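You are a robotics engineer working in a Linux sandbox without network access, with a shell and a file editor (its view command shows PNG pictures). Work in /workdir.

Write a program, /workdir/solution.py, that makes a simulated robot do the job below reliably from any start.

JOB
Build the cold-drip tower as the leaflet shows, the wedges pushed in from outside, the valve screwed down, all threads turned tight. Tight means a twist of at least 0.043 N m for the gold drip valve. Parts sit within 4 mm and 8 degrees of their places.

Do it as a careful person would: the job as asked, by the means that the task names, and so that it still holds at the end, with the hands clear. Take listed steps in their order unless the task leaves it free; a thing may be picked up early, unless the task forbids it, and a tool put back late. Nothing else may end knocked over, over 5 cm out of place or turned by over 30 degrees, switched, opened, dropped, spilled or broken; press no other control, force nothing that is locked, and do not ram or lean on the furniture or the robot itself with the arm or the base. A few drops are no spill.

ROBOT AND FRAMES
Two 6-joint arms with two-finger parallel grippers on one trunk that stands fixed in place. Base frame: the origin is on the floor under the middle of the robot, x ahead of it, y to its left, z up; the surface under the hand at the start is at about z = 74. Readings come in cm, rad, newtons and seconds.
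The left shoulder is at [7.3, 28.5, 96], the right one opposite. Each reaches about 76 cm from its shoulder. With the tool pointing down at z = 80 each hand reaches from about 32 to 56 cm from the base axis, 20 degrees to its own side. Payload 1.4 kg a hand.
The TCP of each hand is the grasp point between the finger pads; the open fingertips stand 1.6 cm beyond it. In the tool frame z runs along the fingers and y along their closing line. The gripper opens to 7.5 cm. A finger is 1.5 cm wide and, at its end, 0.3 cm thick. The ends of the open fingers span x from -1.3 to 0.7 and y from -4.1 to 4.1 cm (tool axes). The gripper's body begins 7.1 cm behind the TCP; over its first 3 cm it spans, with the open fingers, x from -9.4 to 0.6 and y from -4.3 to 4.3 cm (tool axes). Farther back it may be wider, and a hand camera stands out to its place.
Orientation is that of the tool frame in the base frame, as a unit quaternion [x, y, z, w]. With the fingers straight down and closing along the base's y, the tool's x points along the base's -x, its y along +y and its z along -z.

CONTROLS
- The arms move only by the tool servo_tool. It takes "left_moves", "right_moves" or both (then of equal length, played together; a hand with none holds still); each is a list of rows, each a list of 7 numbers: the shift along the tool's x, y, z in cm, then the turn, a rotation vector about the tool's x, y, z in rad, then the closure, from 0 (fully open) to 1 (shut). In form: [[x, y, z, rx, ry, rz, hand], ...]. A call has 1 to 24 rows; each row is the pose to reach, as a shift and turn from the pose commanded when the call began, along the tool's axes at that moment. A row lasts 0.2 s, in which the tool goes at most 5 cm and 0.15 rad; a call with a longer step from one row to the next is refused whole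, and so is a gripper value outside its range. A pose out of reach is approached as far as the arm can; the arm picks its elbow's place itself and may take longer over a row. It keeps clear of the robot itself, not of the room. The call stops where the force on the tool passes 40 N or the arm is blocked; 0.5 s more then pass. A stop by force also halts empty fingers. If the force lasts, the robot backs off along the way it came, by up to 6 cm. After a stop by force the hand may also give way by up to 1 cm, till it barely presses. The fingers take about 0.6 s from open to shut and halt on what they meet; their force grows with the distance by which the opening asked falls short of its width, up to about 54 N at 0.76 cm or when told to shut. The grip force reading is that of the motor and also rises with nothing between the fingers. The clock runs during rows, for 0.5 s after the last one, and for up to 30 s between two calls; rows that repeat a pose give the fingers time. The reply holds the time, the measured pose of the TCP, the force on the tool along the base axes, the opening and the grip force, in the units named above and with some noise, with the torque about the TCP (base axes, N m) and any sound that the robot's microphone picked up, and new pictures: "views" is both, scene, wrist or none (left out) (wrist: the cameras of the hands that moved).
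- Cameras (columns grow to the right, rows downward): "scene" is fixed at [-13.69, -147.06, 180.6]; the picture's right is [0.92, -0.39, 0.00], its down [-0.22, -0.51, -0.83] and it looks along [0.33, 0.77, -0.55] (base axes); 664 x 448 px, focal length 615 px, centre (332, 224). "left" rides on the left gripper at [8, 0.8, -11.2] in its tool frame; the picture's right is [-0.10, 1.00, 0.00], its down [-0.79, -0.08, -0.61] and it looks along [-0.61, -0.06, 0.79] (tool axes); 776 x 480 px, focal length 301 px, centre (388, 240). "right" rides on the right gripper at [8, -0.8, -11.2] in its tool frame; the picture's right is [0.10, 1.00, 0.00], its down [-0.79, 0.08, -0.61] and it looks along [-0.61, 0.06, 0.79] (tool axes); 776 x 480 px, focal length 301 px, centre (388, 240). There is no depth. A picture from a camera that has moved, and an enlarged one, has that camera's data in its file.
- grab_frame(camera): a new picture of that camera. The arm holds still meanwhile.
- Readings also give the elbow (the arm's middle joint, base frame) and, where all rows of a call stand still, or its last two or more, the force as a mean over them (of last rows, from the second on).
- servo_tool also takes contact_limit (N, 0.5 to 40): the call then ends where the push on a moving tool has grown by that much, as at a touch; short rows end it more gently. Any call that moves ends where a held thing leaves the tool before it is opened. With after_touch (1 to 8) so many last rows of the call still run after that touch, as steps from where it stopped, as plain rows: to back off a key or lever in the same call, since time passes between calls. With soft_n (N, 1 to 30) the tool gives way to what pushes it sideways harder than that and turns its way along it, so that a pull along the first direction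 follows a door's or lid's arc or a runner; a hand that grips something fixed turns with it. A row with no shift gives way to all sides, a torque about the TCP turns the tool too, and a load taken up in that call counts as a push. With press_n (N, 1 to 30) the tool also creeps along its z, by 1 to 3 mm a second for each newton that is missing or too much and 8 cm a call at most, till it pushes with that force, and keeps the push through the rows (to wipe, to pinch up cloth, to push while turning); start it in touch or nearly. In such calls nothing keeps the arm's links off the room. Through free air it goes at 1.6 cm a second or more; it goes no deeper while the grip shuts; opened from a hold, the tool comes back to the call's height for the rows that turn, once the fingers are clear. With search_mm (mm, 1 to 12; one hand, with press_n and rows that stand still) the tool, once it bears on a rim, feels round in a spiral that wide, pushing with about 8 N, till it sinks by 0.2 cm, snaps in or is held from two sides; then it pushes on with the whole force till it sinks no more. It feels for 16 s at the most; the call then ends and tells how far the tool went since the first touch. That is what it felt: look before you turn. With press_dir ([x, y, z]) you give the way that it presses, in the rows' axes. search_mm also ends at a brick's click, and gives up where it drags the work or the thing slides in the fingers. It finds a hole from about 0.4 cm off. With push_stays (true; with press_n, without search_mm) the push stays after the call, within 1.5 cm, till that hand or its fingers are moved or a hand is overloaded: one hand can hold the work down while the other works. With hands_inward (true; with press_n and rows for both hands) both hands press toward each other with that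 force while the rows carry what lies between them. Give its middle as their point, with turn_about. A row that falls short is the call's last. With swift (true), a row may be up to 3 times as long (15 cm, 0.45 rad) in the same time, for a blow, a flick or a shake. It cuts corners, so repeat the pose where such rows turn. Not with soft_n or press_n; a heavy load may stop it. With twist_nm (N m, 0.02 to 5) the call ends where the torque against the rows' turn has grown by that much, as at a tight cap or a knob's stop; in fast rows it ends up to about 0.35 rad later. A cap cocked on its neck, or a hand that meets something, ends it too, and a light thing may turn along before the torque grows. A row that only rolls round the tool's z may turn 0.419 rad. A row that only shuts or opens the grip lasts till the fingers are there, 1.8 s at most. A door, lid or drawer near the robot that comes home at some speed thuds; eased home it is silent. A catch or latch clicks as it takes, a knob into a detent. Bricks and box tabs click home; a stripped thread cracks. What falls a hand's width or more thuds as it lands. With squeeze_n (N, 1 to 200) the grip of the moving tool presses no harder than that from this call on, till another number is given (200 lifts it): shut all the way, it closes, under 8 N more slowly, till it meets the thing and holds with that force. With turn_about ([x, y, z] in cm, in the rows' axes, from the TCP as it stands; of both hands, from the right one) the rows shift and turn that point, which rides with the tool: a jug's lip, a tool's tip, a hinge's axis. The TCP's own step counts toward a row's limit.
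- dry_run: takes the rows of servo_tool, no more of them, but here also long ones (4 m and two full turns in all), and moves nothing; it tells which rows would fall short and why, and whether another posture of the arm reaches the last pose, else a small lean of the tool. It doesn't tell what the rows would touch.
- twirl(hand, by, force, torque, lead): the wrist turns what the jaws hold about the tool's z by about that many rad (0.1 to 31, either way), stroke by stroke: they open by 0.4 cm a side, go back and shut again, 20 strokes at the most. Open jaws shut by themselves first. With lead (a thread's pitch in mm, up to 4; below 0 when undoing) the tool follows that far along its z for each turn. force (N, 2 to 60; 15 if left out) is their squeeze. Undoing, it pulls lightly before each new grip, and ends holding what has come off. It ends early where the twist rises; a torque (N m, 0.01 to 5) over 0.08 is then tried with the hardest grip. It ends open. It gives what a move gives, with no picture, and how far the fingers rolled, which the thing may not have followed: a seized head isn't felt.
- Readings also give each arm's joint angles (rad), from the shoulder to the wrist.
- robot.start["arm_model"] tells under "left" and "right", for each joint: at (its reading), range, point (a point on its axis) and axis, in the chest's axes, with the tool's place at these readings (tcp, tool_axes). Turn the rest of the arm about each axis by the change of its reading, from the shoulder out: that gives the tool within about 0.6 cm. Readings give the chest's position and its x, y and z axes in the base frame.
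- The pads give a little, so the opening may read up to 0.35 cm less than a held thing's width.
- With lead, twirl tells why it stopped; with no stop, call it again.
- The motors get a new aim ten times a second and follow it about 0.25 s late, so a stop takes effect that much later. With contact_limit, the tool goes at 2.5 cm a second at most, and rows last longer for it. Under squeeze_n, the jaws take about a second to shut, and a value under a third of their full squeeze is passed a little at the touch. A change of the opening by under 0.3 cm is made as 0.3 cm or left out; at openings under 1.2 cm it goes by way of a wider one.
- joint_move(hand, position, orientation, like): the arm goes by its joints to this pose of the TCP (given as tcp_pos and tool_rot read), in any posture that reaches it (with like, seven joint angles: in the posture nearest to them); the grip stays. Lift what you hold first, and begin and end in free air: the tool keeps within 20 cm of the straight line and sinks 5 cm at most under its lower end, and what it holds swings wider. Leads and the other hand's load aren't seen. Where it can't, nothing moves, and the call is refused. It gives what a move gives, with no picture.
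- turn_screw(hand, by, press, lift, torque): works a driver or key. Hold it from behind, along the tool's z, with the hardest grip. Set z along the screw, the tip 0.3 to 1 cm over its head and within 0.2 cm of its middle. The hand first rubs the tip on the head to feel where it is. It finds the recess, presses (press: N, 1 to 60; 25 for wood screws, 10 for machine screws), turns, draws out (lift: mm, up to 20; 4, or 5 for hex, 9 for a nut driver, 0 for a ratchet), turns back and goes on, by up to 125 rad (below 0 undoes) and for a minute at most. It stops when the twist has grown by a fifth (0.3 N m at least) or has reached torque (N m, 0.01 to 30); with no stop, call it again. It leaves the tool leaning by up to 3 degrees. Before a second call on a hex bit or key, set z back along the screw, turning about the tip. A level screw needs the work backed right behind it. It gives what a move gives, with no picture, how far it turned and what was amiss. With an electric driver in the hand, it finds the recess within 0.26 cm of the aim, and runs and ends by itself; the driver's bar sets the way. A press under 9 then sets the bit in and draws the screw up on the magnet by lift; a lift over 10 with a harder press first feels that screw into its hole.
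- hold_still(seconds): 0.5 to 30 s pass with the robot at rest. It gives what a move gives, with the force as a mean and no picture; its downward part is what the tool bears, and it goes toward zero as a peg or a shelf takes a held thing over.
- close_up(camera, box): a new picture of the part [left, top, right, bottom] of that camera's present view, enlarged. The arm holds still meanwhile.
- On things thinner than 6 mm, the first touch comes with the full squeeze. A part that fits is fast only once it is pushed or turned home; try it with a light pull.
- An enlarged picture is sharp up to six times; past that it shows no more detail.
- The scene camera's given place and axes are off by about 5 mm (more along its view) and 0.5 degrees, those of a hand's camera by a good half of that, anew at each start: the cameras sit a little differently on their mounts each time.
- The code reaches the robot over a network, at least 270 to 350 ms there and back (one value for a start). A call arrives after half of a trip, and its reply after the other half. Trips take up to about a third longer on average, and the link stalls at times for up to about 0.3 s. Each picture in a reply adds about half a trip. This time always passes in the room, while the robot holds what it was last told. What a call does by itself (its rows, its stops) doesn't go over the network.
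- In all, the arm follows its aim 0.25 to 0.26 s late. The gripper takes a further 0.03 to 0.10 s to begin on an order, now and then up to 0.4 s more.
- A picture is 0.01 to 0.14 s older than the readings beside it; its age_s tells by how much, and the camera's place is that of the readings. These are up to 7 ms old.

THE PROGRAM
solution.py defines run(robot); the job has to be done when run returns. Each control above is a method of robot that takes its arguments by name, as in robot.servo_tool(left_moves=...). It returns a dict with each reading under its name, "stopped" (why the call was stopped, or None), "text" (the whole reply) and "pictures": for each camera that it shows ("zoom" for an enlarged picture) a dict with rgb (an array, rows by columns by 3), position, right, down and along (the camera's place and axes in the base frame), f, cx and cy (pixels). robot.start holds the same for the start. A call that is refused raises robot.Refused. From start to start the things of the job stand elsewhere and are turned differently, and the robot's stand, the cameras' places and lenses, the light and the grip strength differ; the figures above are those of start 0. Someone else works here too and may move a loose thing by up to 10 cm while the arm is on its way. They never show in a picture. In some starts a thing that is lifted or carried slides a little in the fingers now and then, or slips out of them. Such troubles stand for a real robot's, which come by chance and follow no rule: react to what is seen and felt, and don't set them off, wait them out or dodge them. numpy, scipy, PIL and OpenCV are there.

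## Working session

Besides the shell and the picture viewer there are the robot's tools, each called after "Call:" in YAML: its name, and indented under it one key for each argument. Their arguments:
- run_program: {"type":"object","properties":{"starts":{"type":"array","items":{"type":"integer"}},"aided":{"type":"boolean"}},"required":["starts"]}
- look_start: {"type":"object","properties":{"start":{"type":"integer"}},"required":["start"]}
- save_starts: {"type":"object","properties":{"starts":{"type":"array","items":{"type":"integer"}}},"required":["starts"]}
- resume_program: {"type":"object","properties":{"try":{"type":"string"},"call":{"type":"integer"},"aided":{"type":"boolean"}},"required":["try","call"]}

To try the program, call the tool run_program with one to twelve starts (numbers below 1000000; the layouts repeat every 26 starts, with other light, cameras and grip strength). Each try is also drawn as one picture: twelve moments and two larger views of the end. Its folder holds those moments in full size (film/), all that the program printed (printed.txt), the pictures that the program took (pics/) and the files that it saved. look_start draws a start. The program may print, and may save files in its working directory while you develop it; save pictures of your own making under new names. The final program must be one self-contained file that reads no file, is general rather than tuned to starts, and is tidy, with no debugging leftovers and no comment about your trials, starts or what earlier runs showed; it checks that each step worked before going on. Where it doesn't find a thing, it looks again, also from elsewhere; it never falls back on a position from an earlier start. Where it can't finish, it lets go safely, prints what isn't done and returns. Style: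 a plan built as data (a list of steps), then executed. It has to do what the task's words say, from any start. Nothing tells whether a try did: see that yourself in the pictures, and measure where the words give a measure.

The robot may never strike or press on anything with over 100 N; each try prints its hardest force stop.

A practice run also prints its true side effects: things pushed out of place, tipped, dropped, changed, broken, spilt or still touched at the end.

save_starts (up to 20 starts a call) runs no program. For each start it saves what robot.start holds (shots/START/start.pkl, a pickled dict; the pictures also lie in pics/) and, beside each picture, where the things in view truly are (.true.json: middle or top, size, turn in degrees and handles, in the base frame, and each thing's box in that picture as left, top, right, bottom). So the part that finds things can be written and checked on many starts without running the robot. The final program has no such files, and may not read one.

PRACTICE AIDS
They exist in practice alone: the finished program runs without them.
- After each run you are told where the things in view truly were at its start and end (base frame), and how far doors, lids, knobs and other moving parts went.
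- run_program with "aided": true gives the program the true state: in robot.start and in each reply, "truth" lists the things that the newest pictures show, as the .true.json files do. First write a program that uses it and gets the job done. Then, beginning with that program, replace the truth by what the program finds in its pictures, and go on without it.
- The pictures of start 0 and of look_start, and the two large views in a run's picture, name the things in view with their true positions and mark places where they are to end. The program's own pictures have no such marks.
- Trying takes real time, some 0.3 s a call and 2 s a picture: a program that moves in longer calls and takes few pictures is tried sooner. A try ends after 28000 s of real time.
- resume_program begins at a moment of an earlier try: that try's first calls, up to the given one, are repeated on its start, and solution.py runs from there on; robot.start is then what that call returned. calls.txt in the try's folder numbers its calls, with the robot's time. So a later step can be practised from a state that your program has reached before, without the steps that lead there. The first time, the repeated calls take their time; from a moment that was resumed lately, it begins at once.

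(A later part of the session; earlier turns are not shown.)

```bash
cd /workdir && cat src/60_hands.py src/70_site.py src/75_jobs.py
```

```text
# ---------------------------------------------------------------- moving about

def space_for(arm, without=(), opening=None):
    """The room as it is now, for an arm with what it holds."""
    world = arm.world
    things = {thing: thing.pose for thing in world.things if thing is not arm.held and thing not in without}
    return Space(arm, things, opening, load_of(arm), world.other(arm))


def travel(arm, joints):
    try:
        way = space_for(arm).route(joints)
    except Blocked:
        back_away(arm, least=7)
        way = space_for(arm).route(joints)
    for via in way:
        if np.abs(via - arm.joints).max() > 0.03:
            arm.swing_to(via)


def apart(arm, joints, other, other_joints):
    """The least distance between two arms over rows of their joint angles."""
    (centres, radii), (other_centres, other_radii) = arm.balls(joints), other.balls(other_joints)
    return (cdist(np.vstack(centres), np.vstack(other_centres)) - np.tile(radii, len(centres))[:, None]
            - np.tile(other_radii, len(other_centres))).min()


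def park(arm):
    travel(arm, np.array([arm.outward * 1.1, -0.3, 0.45, -0.45, 0, 0]))


def make_room(arm, postures):
    """Parks the other arm if it is near an arm's way to some postures."""
    other, postures = arm.world.other(arm), np.nan_to_num(np.reshape(postures, (-1, 6)))
    if apart(other, other.joints, arm, np.vstack([np.linspace(arm.joints, postures[0], 4)[1:], postures])) < 12:
        park(other)


LOOKOUTS = ((32, 46, 96, 5, 6), (36, 34, 96, 20, 38), (32, 10, 96, -70, 22), (24, 40, 96, 5, -10), (44, 58, 102, 35, 30))


def lookout(arm, x, y, z, heading, tilt):
    """A high posture from which the hand's camera sees a part of the arm's side of the table."""
    return arm.solve(pose((x, y * arm.outward, z), tool_axes(heading * arm.outward * DEG, tilt * DEG)))


def search_from_lookouts(world, least=0):
    """Takes each arm's camera to its lookouts, to the least number of them or until all things are known."""
    for arm in world.arms:
        park(arm)
    if world.missing():
        world.search_with(world.scene)
    for number, spot in enumerate(LOOKOUTS):
        for arm in world.arms:
            joints = lookout(arm, *spot)
            if number < least or world.missing():
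                make_room(arm, joints)
                if space_for(arm).clearance(joints)[0] > 2.5:
                    travel(arm, joints)
                    world.search_with(arm.camera)


def look_again(world, kind, attempt):
    """Looks for a lost thing: first from where the cameras are, then from the lookouts."""
    if attempt:
        return search_from_lookouts(world)
    spot = world.last_seen.get(kind, np.zeros(3))
    for camera in sorted([arm.camera for arm in world.arms], key=lambda eye: np.linalg.norm(eye.pose[:3, 3] - spot))[:1] + [world.scene]:
        if kind in world.missing():
            world.search_with(camera)


def assume_rest(world):
    """A rest that does not show is taken to lie square under the raised shelves."""
    raised = [thing for thing in world.things if thing.kind.endswith('shelf') and thing.pose[2, 3] > TABLE + 0.4]
    if raised:
        where = resting('rest', *np.mean([shelf.middle[:2] for shelf in raised], axis=0), yaw_of(raised[0].pose) + np.pi / 2)
        world.things.append(Thing(world.belief, 'rest', where, resting_doubt('rest', where, 2.0)))


def survey(world):
    """Finds all things and calibrates the arms on them."""
    for arm in world.arms:
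        arm.resync()
        world.find_fingers(arm)
    world.scan(world.picture(world.scene), ['leaflet', 'rack', 'upright'])
    search_from_lookouts(world, least=2)
    if not world.all('rest'):
        assume_rest(world)
    world.span = np.percentile([0] + [thing.middle[1] for thing in world.things], (0, 100))


# ---------------------------------------------------------------- choosing where to build

Standin = namedtuple('Standin', 'name shape')
Rehearsal = namedtuple('Rehearsal', 'cost aside giving')
Rehearsal.__doc__ = "What building at a site costs, the parts to put aside first, and each kind's costs at its seat."
STOPOVER_COST = 2.5
TABLE_EDGE, SITE_GAP = 19.0, 1.5
HARDEST_FIRST = ('first wedge', 'second wedge', 'short shelf', 'long shelf', 'valve', 'lid')


def room_at(shape, where, things):
    """The gap between a shape at a pose and the nearest of some things."""
    back = inverse(where)
    return min([shape.distance(carry(back @ there, thing.shape.hull)).min() for thing, there in things.items()
                if np.linalg.norm(carry(back @ there, thing.shape.middle) - shape.middle) < shape.radius + thing.shape.radius + 6] + [6.0])


def move_cost(arms, kind, taking, giving):
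    """The cost of bringing a part, directly or by way of the table."""
    detour = np.min(taking) + np.min(giving) + STOPOVER_COST if kind != 'upright' else np.inf
    return min(best_move(arms, kind, taking, giving).cost, detour)


def movable(thing):
    """Whether a thing is a part that lies flat on the table and may be put aside."""
    return thing.kind in GRASPS and thing.kind not in ('upright', 'valve') and thing.pose[2, 3] < TABLE + 0.3


def clearing_costs(world, loose):
    """What it costs to put each movable part aside before the building begins."""
    return {thing: min(np.min([taking_costs(arm, thing, where, obstacles(world, thing)) for arm in world.arms]), 40) + STOPOVER_COST + 1
            for thing, where in loose.items() if movable(thing)}


def remoteness(x, y):
    """How far a spot lies from the middle of the area in which both hands work best."""
    return np.hypot((x - 33) / 6, (y + 6) / 11)


def rehearse(world, site, loose, clearing, limit=np.inf):
    """Goes through the building at a site among the loose things in thought, until the cost passes a limit."""
    aside = [thing for thing in clearing if room_at(SHAPES['base'], site, {thing: loose[thing]}) < SITE_GAP]
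    total, poses, rooms, givings = remoteness(*site[:2, 3]) ** 2 + sum(clearing[thing] for thing in aside), {'base': site}, {}, {}
    things = {**{thing: where for thing, where in loose.items() if thing not in aside}, Standin('base', SHAPES['base']): site}
    for name, seat in SEATS.items():
        part = next((thing for thing in things if thing in loose and thing.kind == seat.kind), None)
        things = {thing: where for thing, where in things.items() if thing is not part}
        rooms[name], poses[name] = (part, things), seat_pose(seat, poses)
        things = {**things, Standin(name, SHAPES[seat.kind]): poses[name]}
    for name in sorted(SEATS, key=lambda name: name not in HARDEST_FIRST):
        part, things = rooms[name]
        giving = givings[SEATS[name].kind] = [giving_costs(arm, SEATS[name], poses, things) for arm in world.arms]
        cost = np.min(giving)
        total += 20 * (cost > TOO_COSTLY)
        if part and cost < TOO_COSTLY:
            early = clearing.get(part, np.inf) + cost
            cost = move_cost(world.arms, part.kind, [taking_costs(arm, part, part.pose, things) for arm in world.arms], giving)
            aside += [part] * bool(early < cost - 1)
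            cost = min(cost, early)
        total += min(cost, 30)
        if total > limit:
            return Rehearsal(np.inf, aside, givings)
    for name in ('first wedge', 'second wedge'):
        total += min(np.min([clamping_costs(arm, poses[name], rooms[name][1]) for arm in world.arms]), 20)
    return Rehearsal(total + best_stroke(world.arms, poses['valve'], rooms['lid'][1])[0], aside, givings)


def sites(loose):
    """Poses for the base, each unlike those before it; first the handy ones that have room around them and need little clearing."""
    spots, half = np.array(list(itertools.product(np.arange(25, 47, 1.5), np.arange(-39, 31, 1.5)))), SHAPES['base'].high[:2]
    options = []
    for yaw in np.arange(0, 180, 10) * DEG:
        axes = turn(Z * yaw)[:2, :2]
        ranks = remoteness(*spots.T) + 0.3 * abs(np.cos(yaw)) + 99 * (spots[:, 0] - np.abs(axes[0]) @ half < TABLE_EDGE)
        for thing, where in loose.items():
            points = carry(where, thing.shape.hull)
            gaps = np.linalg.norm(np.maximum(np.abs((spots @ axes)[:, None] - points[:, :2] @ axes) - half, 0), axis=2)
            crowding = 0.3 * np.exp(-np.maximum(gaps - 0.6 * np.minimum(points[:, 2] - TABLE, 8), 0).min(1) / 2.5)
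            ranks += np.where(gaps.min(1) < SITE_GAP, 0.8 if movable(thing) else 99, crowding)
        options += [(rank, *spot, yaw) for rank, spot in zip(ranks, spots) if rank < 99]
    chosen = np.zeros((0, 3))
    for _, *site in sorted(options):
        if (np.hypot(np.linalg.norm(chosen[:, :2] - site[:2], axis=1) / 4, wrap(chosen[:, 2] - site[2], np.pi) / 0.3) > 1).all():
            chosen = np.vstack([chosen, site])
            yield flat_pose(*site)


# ---------------------------------------------------------------- the steps

def loose_parts(world, kind):
    """The parts of a kind that are not in their places; looks for them if none is known."""
    for attempt in range(3):
        parts = [thing for thing in world.all(kind) if thing not in world.placed.values()]
        if parts:
            return parts
        look_again(world, kind, attempt)
    raise Trouble(f'the {kind} is not to be seen')


def stopovers(world, thing):
    """Free seats for a thing on the part of the table that things were seen on, the handiest first."""
    things, (right, left) = obstacles(world, thing), world.span
    spots = sorted(itertools.product(range(28, 62, 3), range(-54, 55, 3)),
                   key=lambda spot: np.hypot(spot[0] - 36, abs(spot[1]) - 15) + 25 * (spot[0] % 2 or spot[1] % 2))
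    yaws = np.arange(0, 360 / KINDS[thing.kind].turns, 30) * DEG if KINDS[thing.kind].turns else [0.0]
    seats = (on_table(thing.kind, x, y, yaw) for x, y in spots for yaw in yaws if right < y < left)
    return (seat for seat in seats if room_at(thing.shape, seat.local, things) > 2.5)


def plan_move(world, thing, seat):
    """The best first move toward a seat, and where it leads: to that seat, or to a stopover for a new grasp."""
    things = obstacles(world, thing)
    taking = [taking_costs(arm, thing, thing.pose, things) for arm in world.arms]
    giving = [giving_costs(arm, seat, world.poses(), things) for arm in world.arms]
    move = best_move(world.arms, thing.kind, taking, giving)
    best, least = (move.cost, move, seat), np.min(taking) + np.min(giving) + STOPOVER_COST
    for stopover in itertools.islice(stopovers(world, thing), 80 * (thing.kind != 'upright')):
        if best[0] < least + 2 or least > 3 * TOO_COSTLY:
            break
        there = [taking_costs(arm, thing, stopover.local, things) for arm in world.arms]
        move = best_move(world.arms, thing.kind, taking, there)
        cost = move.cost + best_move(world.arms, thing.kind, there, giving).cost + STOPOVER_COST
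        best = min(best, (cost, move, stopover), key=lambda option: option[0])
    return best


def put_down(arm):
    """Sets what an arm holds on a free spot of the table."""
    world, thing = arm.world, arm.held
    hold, things = arm.hold._replace(tool=inverse(thing.local)), obstacles(world, thing)
    seats = list(itertools.islice(stopovers(world, thing), 0, 200, 1 if thing.shape.round else 3))
    costs = [giving_costs(arm, seat, {}, things, [hold]).min() + 0.02 * rank for rank, seat in enumerate(seats)]
    if not seats:
        raise Trouble(f'there is no room for the {thing.kind} on the table')
    place(arm, seats[np.argmin(costs)])


def fetch(world, seat):
    """Picks up a part for a seat; tells the arm, and the seat or the stopover to which it is to bring the part."""
    thing, (cost, move, goal) = min(((thing, plan_move(world, thing, seat)) for thing in loose_parts(world, seat.kind)),
                                    key=lambda option: option[1][0])
    if cost > 3 * TOO_COSTLY:
        raise Trouble(f'no hand can bring the {seat.kind} to its place')
    pick(thing, move)
    return move.arm, goal


def bring(world, seat):
    """Brings a part of the seat's kind into the seat."""
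    for _ in range(4):
        arm, goal = next(((arm, seat) for arm in world.arms if arm.held), None) or fetch(world, seat)
        try:
            place(arm, goal)
            if goal is seat:
                return
        except Awkward:
            put_down(arm)
    raise Trouble(f'the {seat.kind} cannot be taken in a way that suits its place')


def fit_part(world, name):
    bring(world, SEATS[name])


def put_aside(world, thing, giving):
    """Moves a part to a free spot away from the tower's site, from which it can later go on to its seat."""
    things, tower = obstacles(world, thing), {Standin('base', SHAPES['base']): world.site}
    taking, options = [taking_costs(arm, thing, thing.pose, things) for arm in world.arms], []
    seats = (seat for seat in stopovers(world, thing) if room_at(thing.shape, seat.local, tower) >= 6)
    for seat in itertools.islice(seats, 100):
        there = [taking_costs(arm, thing, seat.local, things) for arm in world.arms]
        move, nearness = best_move(world.arms, thing.kind, taking, there), 20 / np.linalg.norm((seat.local - world.site)[:2, 3])
        options.append((move.cost + move_cost(world.arms, thing.kind, there, giving) + nearness ** 2, move, seat))
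    if not options:
        raise Trouble(f'there is no room for the {thing.kind} on the table')
    _, move, seat = min(options, key=lambda option: option[0])
    pick(thing, move)
    place(move.arm, seat)


def choose_site(world):
    """Settles where the hands can best build the tower; that may be where the base is."""
    base, = loose_parts(world, 'base')
    loose = obstacles(world, base)
    clearing = clearing_costs(world, loose)
    least, world.site = rehearse(world, base.pose, loose, clearing).cost - STOPOVER_COST, base.pose
    for count, site in enumerate(itertools.islice(sites(loose), 50)):
        if count > 15 and least < 33:
            break
        cost = rehearse(world, site, loose, clearing, least).cost
        if cost < least:
            least, world.site = cost, site


def set_base(world):
    """Clears the site and puts the base there."""
    for arm in world.arms:
        if arm.held and arm.held.kind != 'base':
            put_down(arm)
    base, = loose_parts(world, 'base')
    loose = obstacles(world, base)
    rehearsal = rehearse(world, world.site, loose, clearing_costs(world, loose))
    for thing in rehearsal.aside:
        put_aside(world, thing, rehearsal.giving[thing.kind])
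    if np.linalg.norm(difference(world.site, base.pose)[:2]) > 0.5 or abs(wrap(yaw_of(world.site) - yaw_of(base.pose), np.pi)) > 0.05:
        bring(world, on_table('base', *world.site[:2, 3], yaw_of(world.site)))
    world.placed['base'], = loose_parts(world, 'base')
```

```bash
cd /workdir && cat src/52_grasps.py src/65_handling.py
```

```text
# ---------------------------------------------------------------- ways to hold the parts, and their seats

Grasp = namedtuple('Grasp', 'tool width cost spare', defaults=(1.5,))
Grasp.__doc__ = "The tool's pose in a part's frame, the part's width there, a penalty, and how much wider the fingers open."
PAD = np.array([0.1, 0, 1.0])
TILTS = (-15, 0, 10, 20, 30, 38, 45, 50)
STANDOFF, HOVER, KNOB_OPENING = 5.0, 1.2, 5.0


def pinch(point, heading, tilt, width, cost=0.0):
    axes = tool_axes(heading * DEG, tilt * DEG)
    return Grasp(pose(point - axes @ PAD, axes), width, cost)


def pinches(lowest, width, tilts=TILTS, x=0.0, headings=(0,), cost=0.0):
    """Grasps whose fingertips come down to a height on the part; those that show it from aside are preferred."""
    return [pinch((x, 0, lowest + 0.6 * np.cos(tilt * DEG) + 0.55 * np.sin(abs(tilt) * DEG)), heading, tilt, width,
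                  cost + abs(tilt - 25) / 100) for tilt in tilts for heading in headings]


def slot_pinches(lowest, width, tilts, x, cost=0.0):
    """Grasps along a board with one fingertip in a slot."""
    return [grasp._replace(spare=0.8) for grasp in pinches(lowest, width, tilts, x, (90, -90), cost)]


GRASPS = {
    'base': slot_pinches(0.7, 2.63, TILTS[1:7], x=9.19),
    'upright': [pinch((0, 0, height), 90, tilt, 1.2, tilt / 100)
                for height, tilt in ((19.5, 10), (19, 25), (17.5, 40), (16, 55), (14, 70), (13, 85))],
    'short shelf': pinches(0.25, 5.8, (0, 4, 8), x=-4.5) + pinches(0.25, 5.8, (20, 35, 45), x=-3.0)
    + pinches(0.3, 5.8, (47, 50), x=-8.3, cost=0.5) + slot_pinches(0.35, 4.42, (10, 22, 35), x=4.32, cost=2.0),
    'long shelf': pinches(0.25, 5.8, TILTS[:7]) + pinches(0.25, 5.8, TILTS[1:7], x=-3.5, cost=0.3)
    + slot_pinches(0.45, 4.42, (22,), x=4.32, cost=3.0),
    'wedge': pinches(0.3, 1.6, x=-1.0) + pinches(0.7, 1.6, TILTS[1:7], x=-1.4, headings=(180,), cost=0.6)
    + pinches(1.0, 2.0, TILTS[1:7], x=-1.0, headings=(90, -90), cost=3.0),
    'dish': pinches(0.62, 5.8),
    'carafe': pinches(2.3, 5.0),
    'collar': pinches(0.7, 4.8),
    'brewing glass': pinches(3.4, 5.6, TILTS + (60,)),
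    'basket': pinches(3.9, 5.6, TILTS + (60,)),
    'spreader': pinches(0.65, 1.56),
    'blue glass': pinches(4.2, 5.6, TILTS + (60,)),
    'lid': pinches(0.8, 5.6),
    'valve': [pinch(KNOB * Z, 0, tilt, 2.6) for tilt in (60, 72, 84, 96, 108, 120, 130, -45, -60, -75, -90)],
}
CLAMPS = pinches(0.95, 3.2, TILTS[1:] + (60,), x=-0.4, headings=(90, -90))
SQUEEZES = {'base': 60, 'upright': 35, 'short shelf': 45, 'long shelf': 45}

UPRIGHTS = ('first upright', 'second upright')
Seat = namedtuple('Seat', 'name kind on local gates way short', defaults=(Z, 0.0))
Seat.__doc__ = """A part's place: its pose in the frames of the parts it sits on, and the way out of it.  Each gate is a
distance along that way where the fit gets narrower, with the error that may be left there; short is where it is let go."""


def seat_pose(seat, poses, out=0.0):
    """The pose of a part some way out of its seat; poses maps the names of the parts in place to their poses."""
    local = seat.local @ pose(out * seat.way)
    if seat.on == UPRIGHTS:
        a, b = (carry(poses[name], local[:3, 3]) for name in UPRIGHTS)
        return pose((a + b) / 2, turn(Z * np.arctan2(b[1] - a[1], b[0] - a[0])))
    if len(seat.on) == 2:
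        shelf, post = (poses[name] for name in seat.on)
        local = shifted(local, carry(inverse(shelf) @ post, (UPPER_SHOULDER + 1.6) * Z) * (1, 1, 0))
    return poses[seat.on[0]] @ local if seat.on else local


def on_table(kind, x, y, yaw):
    where = resting(kind, x, y, yaw)
    where[2, 3] = TABLE if kind != 'valve' else where[2, 3]
    return Seat('the table', kind, (), where, ((0.3, 0.4),), where[2, :3])


def turns_of(kind):
    """The turns about its own axis that leave a part as it was."""
    count = 24 if SHAPES[kind].round else KINDS[kind].turns
    return np.array([flat_pose(0, 0, 2 * np.pi * i / count, 0) for i in range(count)])


def opening_for(grasp, letting_go=False):
    return min(grasp.width + (0.8 if letting_go else grasp.spare), FULL_OPENING)


def backed(tools, distance):
    return tools @ pose(-distance * Z)


def grasp_costs(arm, kind, grasps, stations, things, letting_go=False):
    """What each grasp and turn costs for a part that passes some poses and is taken or left at the first of them.

    things maps obstacles to their poses."""
    tools = np.array(stations) @ (turns_of(kind) @ np.array([grasp.tool for grasp in grasps])[:, None])[:, :, None]
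    joints = arm.solve(np.concatenate([tools, backed(tools[:, :, :1], STANDOFF / 2), backed(tools[:, :, :1], STANDOFF)], 2))
    margin, room = arm.margin(joints).min(2), np.full(tools.shape[:2], -1.0)
    for i, grasp in enumerate(grasps):
        possible = margin[i] > -0.05
        if possible.any():
            space = Space(arm, things, opening_for(grasp, letting_go))
            room[i, possible] = space.clearance(joints[i, possible], 2.5, wary=True).reshape(possible.sum(), -1).min(1)
    costs = 6 * np.exp(-np.maximum(room, -1) / 0.35) + 4 * np.exp(-np.maximum(margin, -0.2) / 0.06) + [[grasp.cost / 2] for grasp in grasps]
    for snag in arm.snags:
        unlike = (tools[:, :, 0] - snag)[..., :3, :] * (2, 2, 2, 0.15)
        costs += 3 * np.exp(-(unlike ** 2).sum((2, 3)))
    return costs


def taking_costs(arm, thing, where, things):
    return grasp_costs(arm, thing.kind, GRASPS[thing.kind], [where, shifted(where, 3 * Z)], things)


def giving_costs(arm, seat, poses, things, grasps=None):
    stations = [seat_pose(seat, poses, out) for out in np.linspace(seat.short, seat.gates[0][0] + 0.5, 3)]
    stations.append(shifted(stations[-1], HOVER * Z))
    return grasp_costs(arm, seat.kind, grasps or GRASPS[seat.kind], stations, things, letting_go=True)


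def clamping_costs(arm, wedge, things):
    return grasp_costs(arm, 'wedge', CLAMPS, [wedge], things)[:, 0]


def best_stroke(arms, valve, things):
    """The cost, the arm, the grasp and the angle of the best way to turn the knob of a valve at a pose."""
    options, step = [], 10
    for arm, tilt in itertools.product(arms, (10, 20, 30, 40, 50, 60)):
        grasps = pinches(7.45, 2.6, [tilt], headings=range(0, -480, -step))
        tools = valve @ np.array([grasp.tool for grasp in grasps])
        joints = arm.solve(np.array([tools, pose(0.8 * Z) @ tools, backed(tools, 3.0)]))
        margin = arm.margin(joints).min(0)
        fine = margin > 0.1
        if fine.any():
            fine[fine] = Space(arm, things, KNOB_OPENING).clearance(joints[0, fine]) > 1.5
        for first in range(360 // step):
            span = max(np.cumprod(fine[first:first + 13]).sum() - 1, 0) * step
            options.append((240 / (span + 10) + tilt / 60 - min(margin[first], 0.4), arm, grasps[first], span * DEG))
    return min(options, key=lambda option: option[0])


Move = namedtuple('Move', 'cost arm grasp turn')
TOO_COSTLY = 7.0


def best_move(arms, kind, taking, giving):
    """The best arm, grasp and turn to take a part with, from each arm's costs at the two ends."""
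    totals = np.array([a.min(1) + b.min(1) for a, b in zip(taking, giving)])
    side, grasp = np.unravel_index(totals.argmin(), totals.shape)
    return Move(totals.min(), arms[side], GRASPS[kind][grasp], turns_of(kind)[taking[side][grasp].argmin()])


SEATS = {seat.name: seat for seat in (
    Seat('first upright', 'upright', ('base',), pose((-SLOT_AT, 0, 0.4)), ((1.6, 0.07),)),
    Seat('second upright', 'upright', ('base',), pose((SLOT_AT, 0, 0.4)), ((1.6, 0.07),)),
    Seat('dish', 'dish', ('base',), pose(1.55 * Z), ((0.45, 0.09),)),
    Seat('carafe', 'carafe', ('dish',), pose(0.4 * Z), ((1.1, 0.12),)),
    Seat('collar', 'collar', ('carafe',), pose(5.4 * Z), ((0.8, 0.07),)),
    Seat('short shelf', 'short shelf', UPRIGHTS, pose(LOWER_SHOULDER * Z), ((12.6, 0.09), (9.5, 0.1))),
    Seat('brewing glass', 'brewing glass', ('short shelf',), pose(-1.4 * Z), ((2.6, 0.15),)),
    Seat('basket', 'basket', ('brewing glass',), pose(1.46 * Z), ((3.84, 0.25), (1.04, 0.12))),
    Seat('spreader', 'spreader', ('basket',), pose(4.05 * Z), ((0.65, 0.12),)),
    Seat('long shelf', 'long shelf', UPRIGHTS, pose(UPPER_SHOULDER * Z), ((3.1, 0.09),)),
    Seat('first wedge', 'wedge', ('long shelf', 'first upright'), flat_pose(-0.6, 0, 0, 1.28), ((2.4, 0.07),), -X, 1.0),
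    Seat('second wedge', 'wedge', ('long shelf', 'second upright'), flat_pose(0.6, 0, np.pi, 1.28), ((2.4, 0.07),), -X, 1.0),
    Seat('blue glass', 'blue glass', ('long shelf',), pose(-1.4 * Z), ((2.6, 0.15),)),
    Seat('lid', 'lid', ('blue glass',), pose(6.78 * Z), ((0.72, 0.06),)),
    Seat('valve', 'valve', ('lid',), pose(-5.18 * Z), ((6.95, 0.1),), Z, 0.25),
)}


# ---------------------------------------------------------------- picking and placing

def obstacles(world, *without):
    return {thing: thing.pose for thing in world.things if thing not in without}


def clear_of(arm, space, tool, directions, least=0.0):
    """The nearest pose that is well clear of everything, by the roomiest straight way from a tool pose along one of some directions."""
    distances, best = np.arange(0, 16.1, 1.0), (-np.inf, tool)
    for rank, direction in enumerate(directions):
        tools = np.array([shifted(tool, distance * direction) for distance in distances])
        joints = arm.solve(tools)
        margin, room = arm.margin(joints), space.clearance(np.nan_to_num(joints))
        fine = np.cumprod((margin > min(0.02, margin[0] - 0.01)) & (room > min(room[0], 0.6) - 0.2))
        risk = np.cumsum(0.5 * np.exp(-np.maximum(room, 0) / 0.45) * (distances > 0))
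        merit = np.minimum(room, 2.5) - risk - 0.02 * distances - 0.3 * np.maximum(least - distances, 0) - 0.25 * min(rank, 2)
        merit -= 99 * (1 - fine) + 2 * (room < 1)
        best = max(best, (merit.max(), tools[merit.argmax()]), key=lambda option: option[0])
    return best[1]


def level_ways(tool):
    """Level directions, square and oblique to the fingers' closing line."""
    return [turn(Z * angle) @ unit(tool[:3, 1] * (1, 1, 0)) for angle in np.arange(8) * np.pi / 4]


def back_away(arm, least=0.0):
    """Draws a hand, with what it holds, straight back from what is near it."""
    for directions, distance in (([Z] if arm.held else [-arm.pose[:3, 2]], least), ([Z, -arm.pose[:3, 2], *level_ways(arm.pose)], 0)):
        goal = clear_of(arm, space_for(arm), arm.pose, directions, distance)
        if np.linalg.norm(difference(goal, arm.pose)) > 0.5:
            arm.glide(goal, 5.0, free=False)


def take_bearings(arm, besides=()):
    """Makes sure of where a hand is by the things that its camera sees."""
    view = arm.world.picture(arm.camera)
    if not arm.world.landmarks(view, besides=besides):
        arm.tool.unsettle(0.015)
        arm.world.landmarks(view, besides=besides)


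def sight(world, camera, thing):
    """Finds a thing near its believed place; a loose thing that is not there is forgotten."""
    view, loose = world.picture(camera, thing.surroundings()), thing not in world.placed.values()
    if not world.follow(view, thing, (1.5, 4, 9)) or loose and world.misread(view, thing):
        if loose:
            world.forget(thing)
        raise Trouble(f'the {thing.kind} is not where it was')


def find_tower(world):
    """Makes sure that the tower stands where it is believed to."""
    base = world.placed['base']
    before, cameras = base.pose, [world.left.camera, world.right.camera, world.scene]
    if not any(world.follow(world.picture(camera, base.surroundings(8)), base, (1, 5, 25)) for camera in cameras):
        raise Trouble('the tower is not to be seen')
    if np.linalg.norm(difference(base.pose, before) * (1, 1, 1, 10, 10, 10)) > 1:
        raise Trouble('the tower has moved')


def steer(arm, frame, goal, look, weights, tries, free=True):
    """Moves an arm until a frame that rides on it is at a goal, and looks after each move; tells whether it got there."""
    for _ in range(tries):
        error = difference(goal(), frame.pose)
        if np.abs(weights @ error).max() > 5 and np.linalg.norm(error * (1, 1, 1, 10, 10, 10)) > 0.7:
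            arm.glide(goal() @ inverse(frame.pose) @ arm.pose, 3.0, free)
        else:
            arm.trim(error, frame.pose[:3, 3], weights, free)
        look()
        if np.abs(weights @ difference(goal(), frame.pose)).max() < 1:
            return True
    return False


def tolerances(across, along, lean, yaw, way=Z):
    """Weights that bring an error of a pose below one where it is within these bounds."""
    return block_diag(np.eye(3) / across + np.outer(way, way) * (1 / along - 1 / across), np.diag([1 / lean, 1 / lean, 1 / yaw]))


def reach_for(arm, thing, grasp, opening):
    """Brings the open fingers around a thing."""
    world, tool = arm.world, thing.pose @ grasp.tool
    make_room(arm, arm.solve(tool))
    arm.grip(opening)
    travel(arm, arm.solve(clear_of(arm, space_for(arm), tool, [-tool[:3, 2]], least=8.0)))
    take_bearings(arm, [thing])
    sight(world, arm.camera, thing)
    for distance, across, tries in ((STANDOFF, 0.5, 1), (2.2, 0.25, 3), (0.0, 0.16, 4)):
        if distance < np.linalg.norm(difference(thing.pose @ grasp.tool, arm.pose)[:3]) - 1 or not distance:
            steer(arm, arm.tool, lambda: backed(thing.pose @ grasp.tool, distance), lambda: sight(world, arm.camera, thing),
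                  tolerances(across, across, 0.03, 0.03), tries)
    if np.linalg.norm(difference(thing.pose @ grasp.tool, arm.pose)[:3]) > 0.5:
        raise Trouble(f'the fingers do not get to the {thing.kind}')


def close_on(arm, thing, grasp, squeeze):
    arm.grip(0.0, squeeze)
    if abs(arm.opening + 0.1 - grasp.width) > 0.5:
        arm.grip(opening_for(grasp))
        thing.loosen(doubt(0.5, 0.05))
        raise Trouble(f'the fingers missed the {thing.kind}')


def pick(thing, move):
    """Takes a thing and lifts it clear."""
    arm, grasp = move.arm, move.grasp
    thing.local = thing.local @ move.turn
    reach_for(arm, thing, grasp, opening_for(grasp))
    close_on(arm, thing, grasp, SQUEEZES.get(thing.kind, 25))
    thing.attach(arm.tool)
    thing.local = shifted(thing.local, -(thing.local @ grasp.tool)[1, 3] * Y)
    thing.loosen(doubt(0.1, 0.02, pivot=arm.pose[:3, 3] - thing.pose[:3, 3]))
    arm.held, arm.hold = thing, grasp
    arm.glide(shifted(arm.pose, 3 * Z), 3.0, free=False)
    back_away(arm)
    see_held(arm)


def may_have_slid(arm):
    arm.held.loosen(doubt(0.025, 0.004, pivot=arm.pose[:3, 3] - arm.held.pose[:3, 3]))


def see_held(arm):
    """Measures how a thing sits in the fingers."""
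    may_have_slid(arm)
    arm.world.follow(arm.world.picture(arm.camera, arm.held.corners), arm.held)


def vantages(arm, focus):
    """Postures, and their camera poses, from which a point shows clear of the fingers."""
    joints = np.random.default_rng(1).uniform((-1.9, -0.8, -1.0, -2.6, -1.3, -1.9), (1.9, 1.6, 1.35, -0.2, 1.3, 1.9), (30000, 6))
    joints[0] = arm.joints
    cameras = arm.tool.outer @ chain(joints)[:, 6] @ arm.camera.local
    rays = focus - cameras[:, :3, 3]
    right, down, ahead = (rays[:, None] @ cameras[:, :3, :3])[:, 0].T
    distance = np.linalg.norm(rays, axis=1)
    dip = -rays[:, 2] / distance
    usable = (distance > 17) & (distance < 48) & (dip > 0.14) & (dip < 0.75) & (np.abs(right) < ahead - 6) & (down > 5 - 0.78 * ahead)
    usable &= (down < -0.15 * ahead - 3) | (down < 0.1 * ahead) & (np.abs(right) > 0.35 * ahead + 5)
    return joints[usable], cameras[usable]


def promise(view, shape, where, foci):
    """The information about a shape's pose, about the middle of some points, that close pictures of these would give."""
    points, tangents, length = view.edges(shape, where, gap=2.0, most=120)
    near = cdist(carry(where, points), foci).min(1) < 6
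    if near.sum() < 4:
        return np.zeros((6, 6))
    slope = view.normals(shape, where, points[near], tangents[near])[2]
    slope[:, 3:6] += cross(where[:3, 3] - foci.mean(0), slope[:, :3])
    blur = 0.15 + 0.025 * view.focal / np.linalg.norm(foci.mean(0) - view.camera[:3, 3])
    return size_aside(slope.T @ slope * min(length / len(points), 25 / near.sum()) / blur ** 2)


def watch_from_aside(arm, foci, part, entry, supports, postures):
    """Takes an arm's camera to where it best measures a part, at an entry pose, against its supports.

    The other arm is going to pass the postures.  Tells whether there is such a place."""
    world, busy, focus = arm.world, arm.world.other(arm), foci.mean(0)
    joints, cameras = vantages(arm, focus)
    centres, radii = busy.balls(postures[-1])
    ray = unit(focus - carry(busy.tool.outer @ chain(postures[-1])[0, 6], busy.camera.local[:3, 3]))
    rays = focus - cameras[:, :3, 3]
    merits = (np.linalg.norm(cross(ray, unit(rays) * (1, 1, 0)), axis=1) + 0.5) / np.sqrt(np.linalg.norm(rays, axis=1))
    merits *= np.exp(-0.06 * np.abs(joints - arm.joints).sum(1)) * (space_for(arm).clearance(joints, 4.0) > 3.5)
    known = np.linalg.inv(9 * part.doubt_from(supports[0], part.pose[:3, 3]) + doubt(0.1, 0.01))
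    poses, options = {**obstacles(world), part: entry}, []
    for i in itertools.islice((i for i in np.argsort(-merits) if merits[i] and apart(arm, joints[i], busy, postures) > 7), 50):
        view = View(arm.camera.lens, cameras[i])
        view.balls, promises = np.column_stack([centres[0], np.maximum(radii, 0.3)]), []
        for thing in (part, *supports):
            view.solids = [(other.shape, where) for other, where in poses.items() if other is not thing]
            promises.append(promise(view, thing.shape, poses[thing], foci))
        own, place = promises[0], sum(promises[1:]) + np.linalg.inv(doubt(0.3, 0.006))
        left = np.diag(np.linalg.inv(known + own @ np.linalg.solve(own + place, place)))
        options.append((left @ (1, 1, 0.5, 9, 9, 9 * (not part.shape.round)) / np.sqrt(merits[i]), i))
    for _, i in sorted(options)[:3]:
        try:
            travel(arm, joints[i])
            return True
        except Blocked:
            continue
    return False


class Seating:
    """Steers a part, which an arm holds, into a seat."""

    def __init__(self, arm, thing, seat):
        self.arm, self.seat, self.world, self.thing = arm, seat, arm.world, thing
        self.supports = [self.world.placed[name] for name in seat.on]
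        self.cameras, self.offset, self.mouth = [arm.camera], np.zeros(3), seat.gates[0][0]

    def goal(self, out, lift=0.0):
        return shifted(seat_pose(self.seat, self.world.poses(), out), self.offset + lift * Z)

    def way(self):
        return self.goal(0)[:3, :3] @ self.seat.way

    def out(self):
        """How far the part still is from home."""
        return (self.thing.pose[:3, 3] - self.goal(0)[:3, 3]) @ self.way()

    def aside(self):
        """How far the part is from the line along which it is to go home."""
        return np.linalg.norm(cross(self.thing.pose[:3, 3] - self.goal(0)[:3, 3], self.way()))

    def tool_at(self, out, lift=0.0):
        return self.goal(out, lift) @ inverse(self.thing.local)

    def foci(self, out):
        """Where the part, some way out, meets each of its supports."""
        if self.seat.on == UPRIGHTS:
            return np.array([carry(support.pose @ self.seat.local, out * Z) for support in self.supports])
        return self.goal(out)[None, :3, 3]

    def look(self):
        """Measures the part and its supports in close views from each camera; tells whether the part was seen."""
        if self.arm.held:
            may_have_slid(self.arm)
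        for support in self.supports:
            support.loosen(doubt(0.015, 0.0015))
        mouths = self.foci(min(self.out(), self.mouth))
        offset = self.thing.pose[:3, 3] + 1.5 * self.way() - mouths.mean(0)
        reach = np.vstack([np.eye(3), -np.eye(3)]) * (4.5 if self.supports else self.thing.shape.radius + 3)
        supports_seen, part_seen = [], []
        for camera, mouth in itertools.product(self.cameras, mouths):
            view = self.world.picture(camera, np.vstack([mouth + reach, mouth + offset + reach]))
            supports_seen += [self.world.follow(view, support, (1,) if support.shape.clear else (1, 3)) for support in self.supports]
            part_seen.append(self.world.follow(view, self.thing))
        if False in supports_seen and True not in supports_seen:
            find_tower(self.world)
        return True in part_seen

    def call_observer(self, observer, entry, postures):
        """Has a free hand's camera look on while the other arm passes some postures."""
        if watch_from_aside(observer, self.foci(self.mouth), self.thing, entry, self.supports, postures):
            take_bearings(observer, [self.thing])
            self.cameras += [observer.camera] * (observer.camera not in self.cameras)

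    def approach(self):
        """Carries the part to near the seat's mouth, where both hands' cameras see it."""
        arm, world, seat, thing = self.arm, self.world, self.seat, self.thing
        hold = arm.hold._replace(tool=inverse(thing.local))
        costs = giving_costs(arm, seat, world.poses(), obstacles(world, thing), [hold])[0]
        if costs.min() > 2 * TOO_COSTLY:
            raise Awkward(f'the {thing.kind} cannot go into its place as it is held')
        thing.local = thing.local @ inverse(turns_of(thing.kind)[costs.argmin()])
        hover = self.tool_at(self.mouth + 0.5, HOVER)
        start = clear_of(arm, Space(arm, obstacles(world, thing), load=load_of(arm)), hover, [Z, self.way(), *level_ways(hover)])
        postures = arm.solve(np.array([start, backed(self.tool_at(seat.short), STANDOFF), self.tool_at(seat.short), self.tool_at(self.mouth)]))
        postures = postures[np.isfinite(postures).all(1)]
        make_room(arm, postures)
        travel(arm, arm.solve(start))
        see_held(arm)
        take_bearings(arm, [thing])
        self.look()
        if seat.on:
            self.call_observer(world.other(arm), self.goal(self.mouth + 0.3), postures)
            self.look()

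    def weights(self, across, along):
        shape = self.thing.shape
        reach = max(shape.high[0], 2.5)
        lean = np.clip(across / max(reach, shape.high[2] / 2), 0.015, 0.05)
        return tolerances(across, along, lean, 0.2 if shape.round else max(across / reach, 0.01), self.way())

    def go(self, out, across, along, tries, free, lift=0.0):
        return steer(self.arm, self.thing, lambda: self.goal(out, lift), self.look, self.weights(across, along), tries, free)

    def drop_through(self, gate, across, end, free):
        """Passes an upright gate by the shoulder alone, from a start on the slanted line along which that moves the part."""
        arm = self.arm
        slant = jacobian(arm.tool.outer @ arm.tool.frames, self.thing.pose[:3, 3])[:, 1]
        weights = self.weights(across, 0.2)
        weights[:, 2] += weights @ (np.eye(6)[2] - slant / slant[2])
        steer(arm, self.thing, lambda: nudged(self.goal(gate), 0.4 * slant / slant[2]), self.look, weights, 8, free)
        for beyond in (0.0, 0.0, 0.4):
            if not beyond or self.out() < gate - 0.07:
                arm.jog(np.eye(6)[1] * (end - beyond - self.out()) / slant[2], free=False)
                self.look()
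            if self.out() < end + 0.25:
                return True
        return False

    def slide_through(self, gate, across, end, free):
        """Passes a level gate along the shelf that leads to it."""
        self.go(gate + 0.4, 0.2, 0.25, 3, free, lift=0.45)
        self.go(gate + 0.3, across, 0.2, 6, free=False)
        return self.advance(end, across)

    def advance(self, out, across):
        """Goes on along the way, past guides that may touch; tells whether the part came along."""
        for stage in np.linspace(self.out(), out, 2 + int(abs(self.out() - out) / 3))[1:]:
            for _ in range(3):
                if self.out() > stage + 0.2:
                    self.go(stage, across, 0.1, 1, free=False)
        return self.out() < out + 0.28 and self.aside() < 0.8

    def enter(self):
        """Lines the part up at each gate and moves it through; where it sticks, it draws back and tries a little aside."""
        gates, way = self.seat.gates, self.way()
        through = self.drop_through if way[2] > 0.9 else self.slide_through
        self.go(self.mouth + 0.5, 0.3, 0.4, 3, free=True, lift=HOVER)
        for (gate, across), end in zip(gates, [later + 0.4 for later, _ in gates[1:]] + [self.seat.short + 0.02]):
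            for attempt in range(8):
                spread = min(across + 0.06, 0.16) * np.sqrt(max(attempt - 1, 0))
                self.offset = spread * turn(way * attempt * 2.4) @ unit(cross(way, np.ones(3)))
                passed = through(gate, across, max(gate - 0.4, end), gate == self.mouth and not attempt) and self.advance(end, 0.15)
                if passed or not self.supports and self.out() < 0.8:
                    break
            else:
                raise Trouble(f'the {self.thing.kind} does not go into its place')
        self.offset = np.zeros(3)

    def look_from_aside(self):
        """Takes one hand's camera, and if need be the other's, to where it sees the part; tells whether one did."""
        for arm in (self.arm, self.world.other(self.arm)):
            self.call_observer(arm, self.thing.pose, self.world.other(arm).joints[None])
            if self.look():
                return True
        return False

    def check(self, short):
        """Makes sure that the part, once let go, sits in its seat or no more than some way short of it."""
        world, thing = self.world, self.thing
        if not (self.look() or self.supports and self.look_from_aside()):
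            if thing not in world.placed.values():
                world.forget(thing)
            raise Trouble(f'the {thing.kind} is not to be seen in its place')
        error = difference(self.goal(np.clip(self.out(), 0, short)), thing.pose)
        astray = abs(error[:3] @ self.way()) > 0.32 or self.aside() > (0.7 if self.mouth > 2 else 0.35)
        if self.supports and astray or np.linalg.norm(error[3:5]) > 6 * DEG:
            raise Trouble(f'the {thing.kind} does not sit in its place')
        if len(self.supports) == 1 and not short:
            firmness = np.linalg.inv(doubt(0.08, 0.01, rise=0.03, yaw=1.0 if thing.shape.round else 0.02))
            slope = thing.slope(thing.pose[:3, 3]) - self.supports[0].slope(thing.pose[:3, 3])
            world.belief.update(slope, firmness, firmness @ error)


def let_go(arm, onto=None):
    thing, arm.held = arm.held, None
    arm.grip(opening_for(arm.hold, letting_go=True))
    thing.attach(onto)
    thing.loosen(doubt(0.12, 0.02))


def place(arm, seat):
    """Puts what an arm holds into a seat and draws the hand back."""
    world, thing, seating = arm.world, arm.held, Seating(arm, arm.held, seat)
    seating.approach()
    seating.enter()
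    let_go(arm, world.placed['base'] if seat.on else None)
    back_away(arm)
    seating.check(1.4 * seat.short)
    if seat.on:
        world.placed[seat.name] = thing
```

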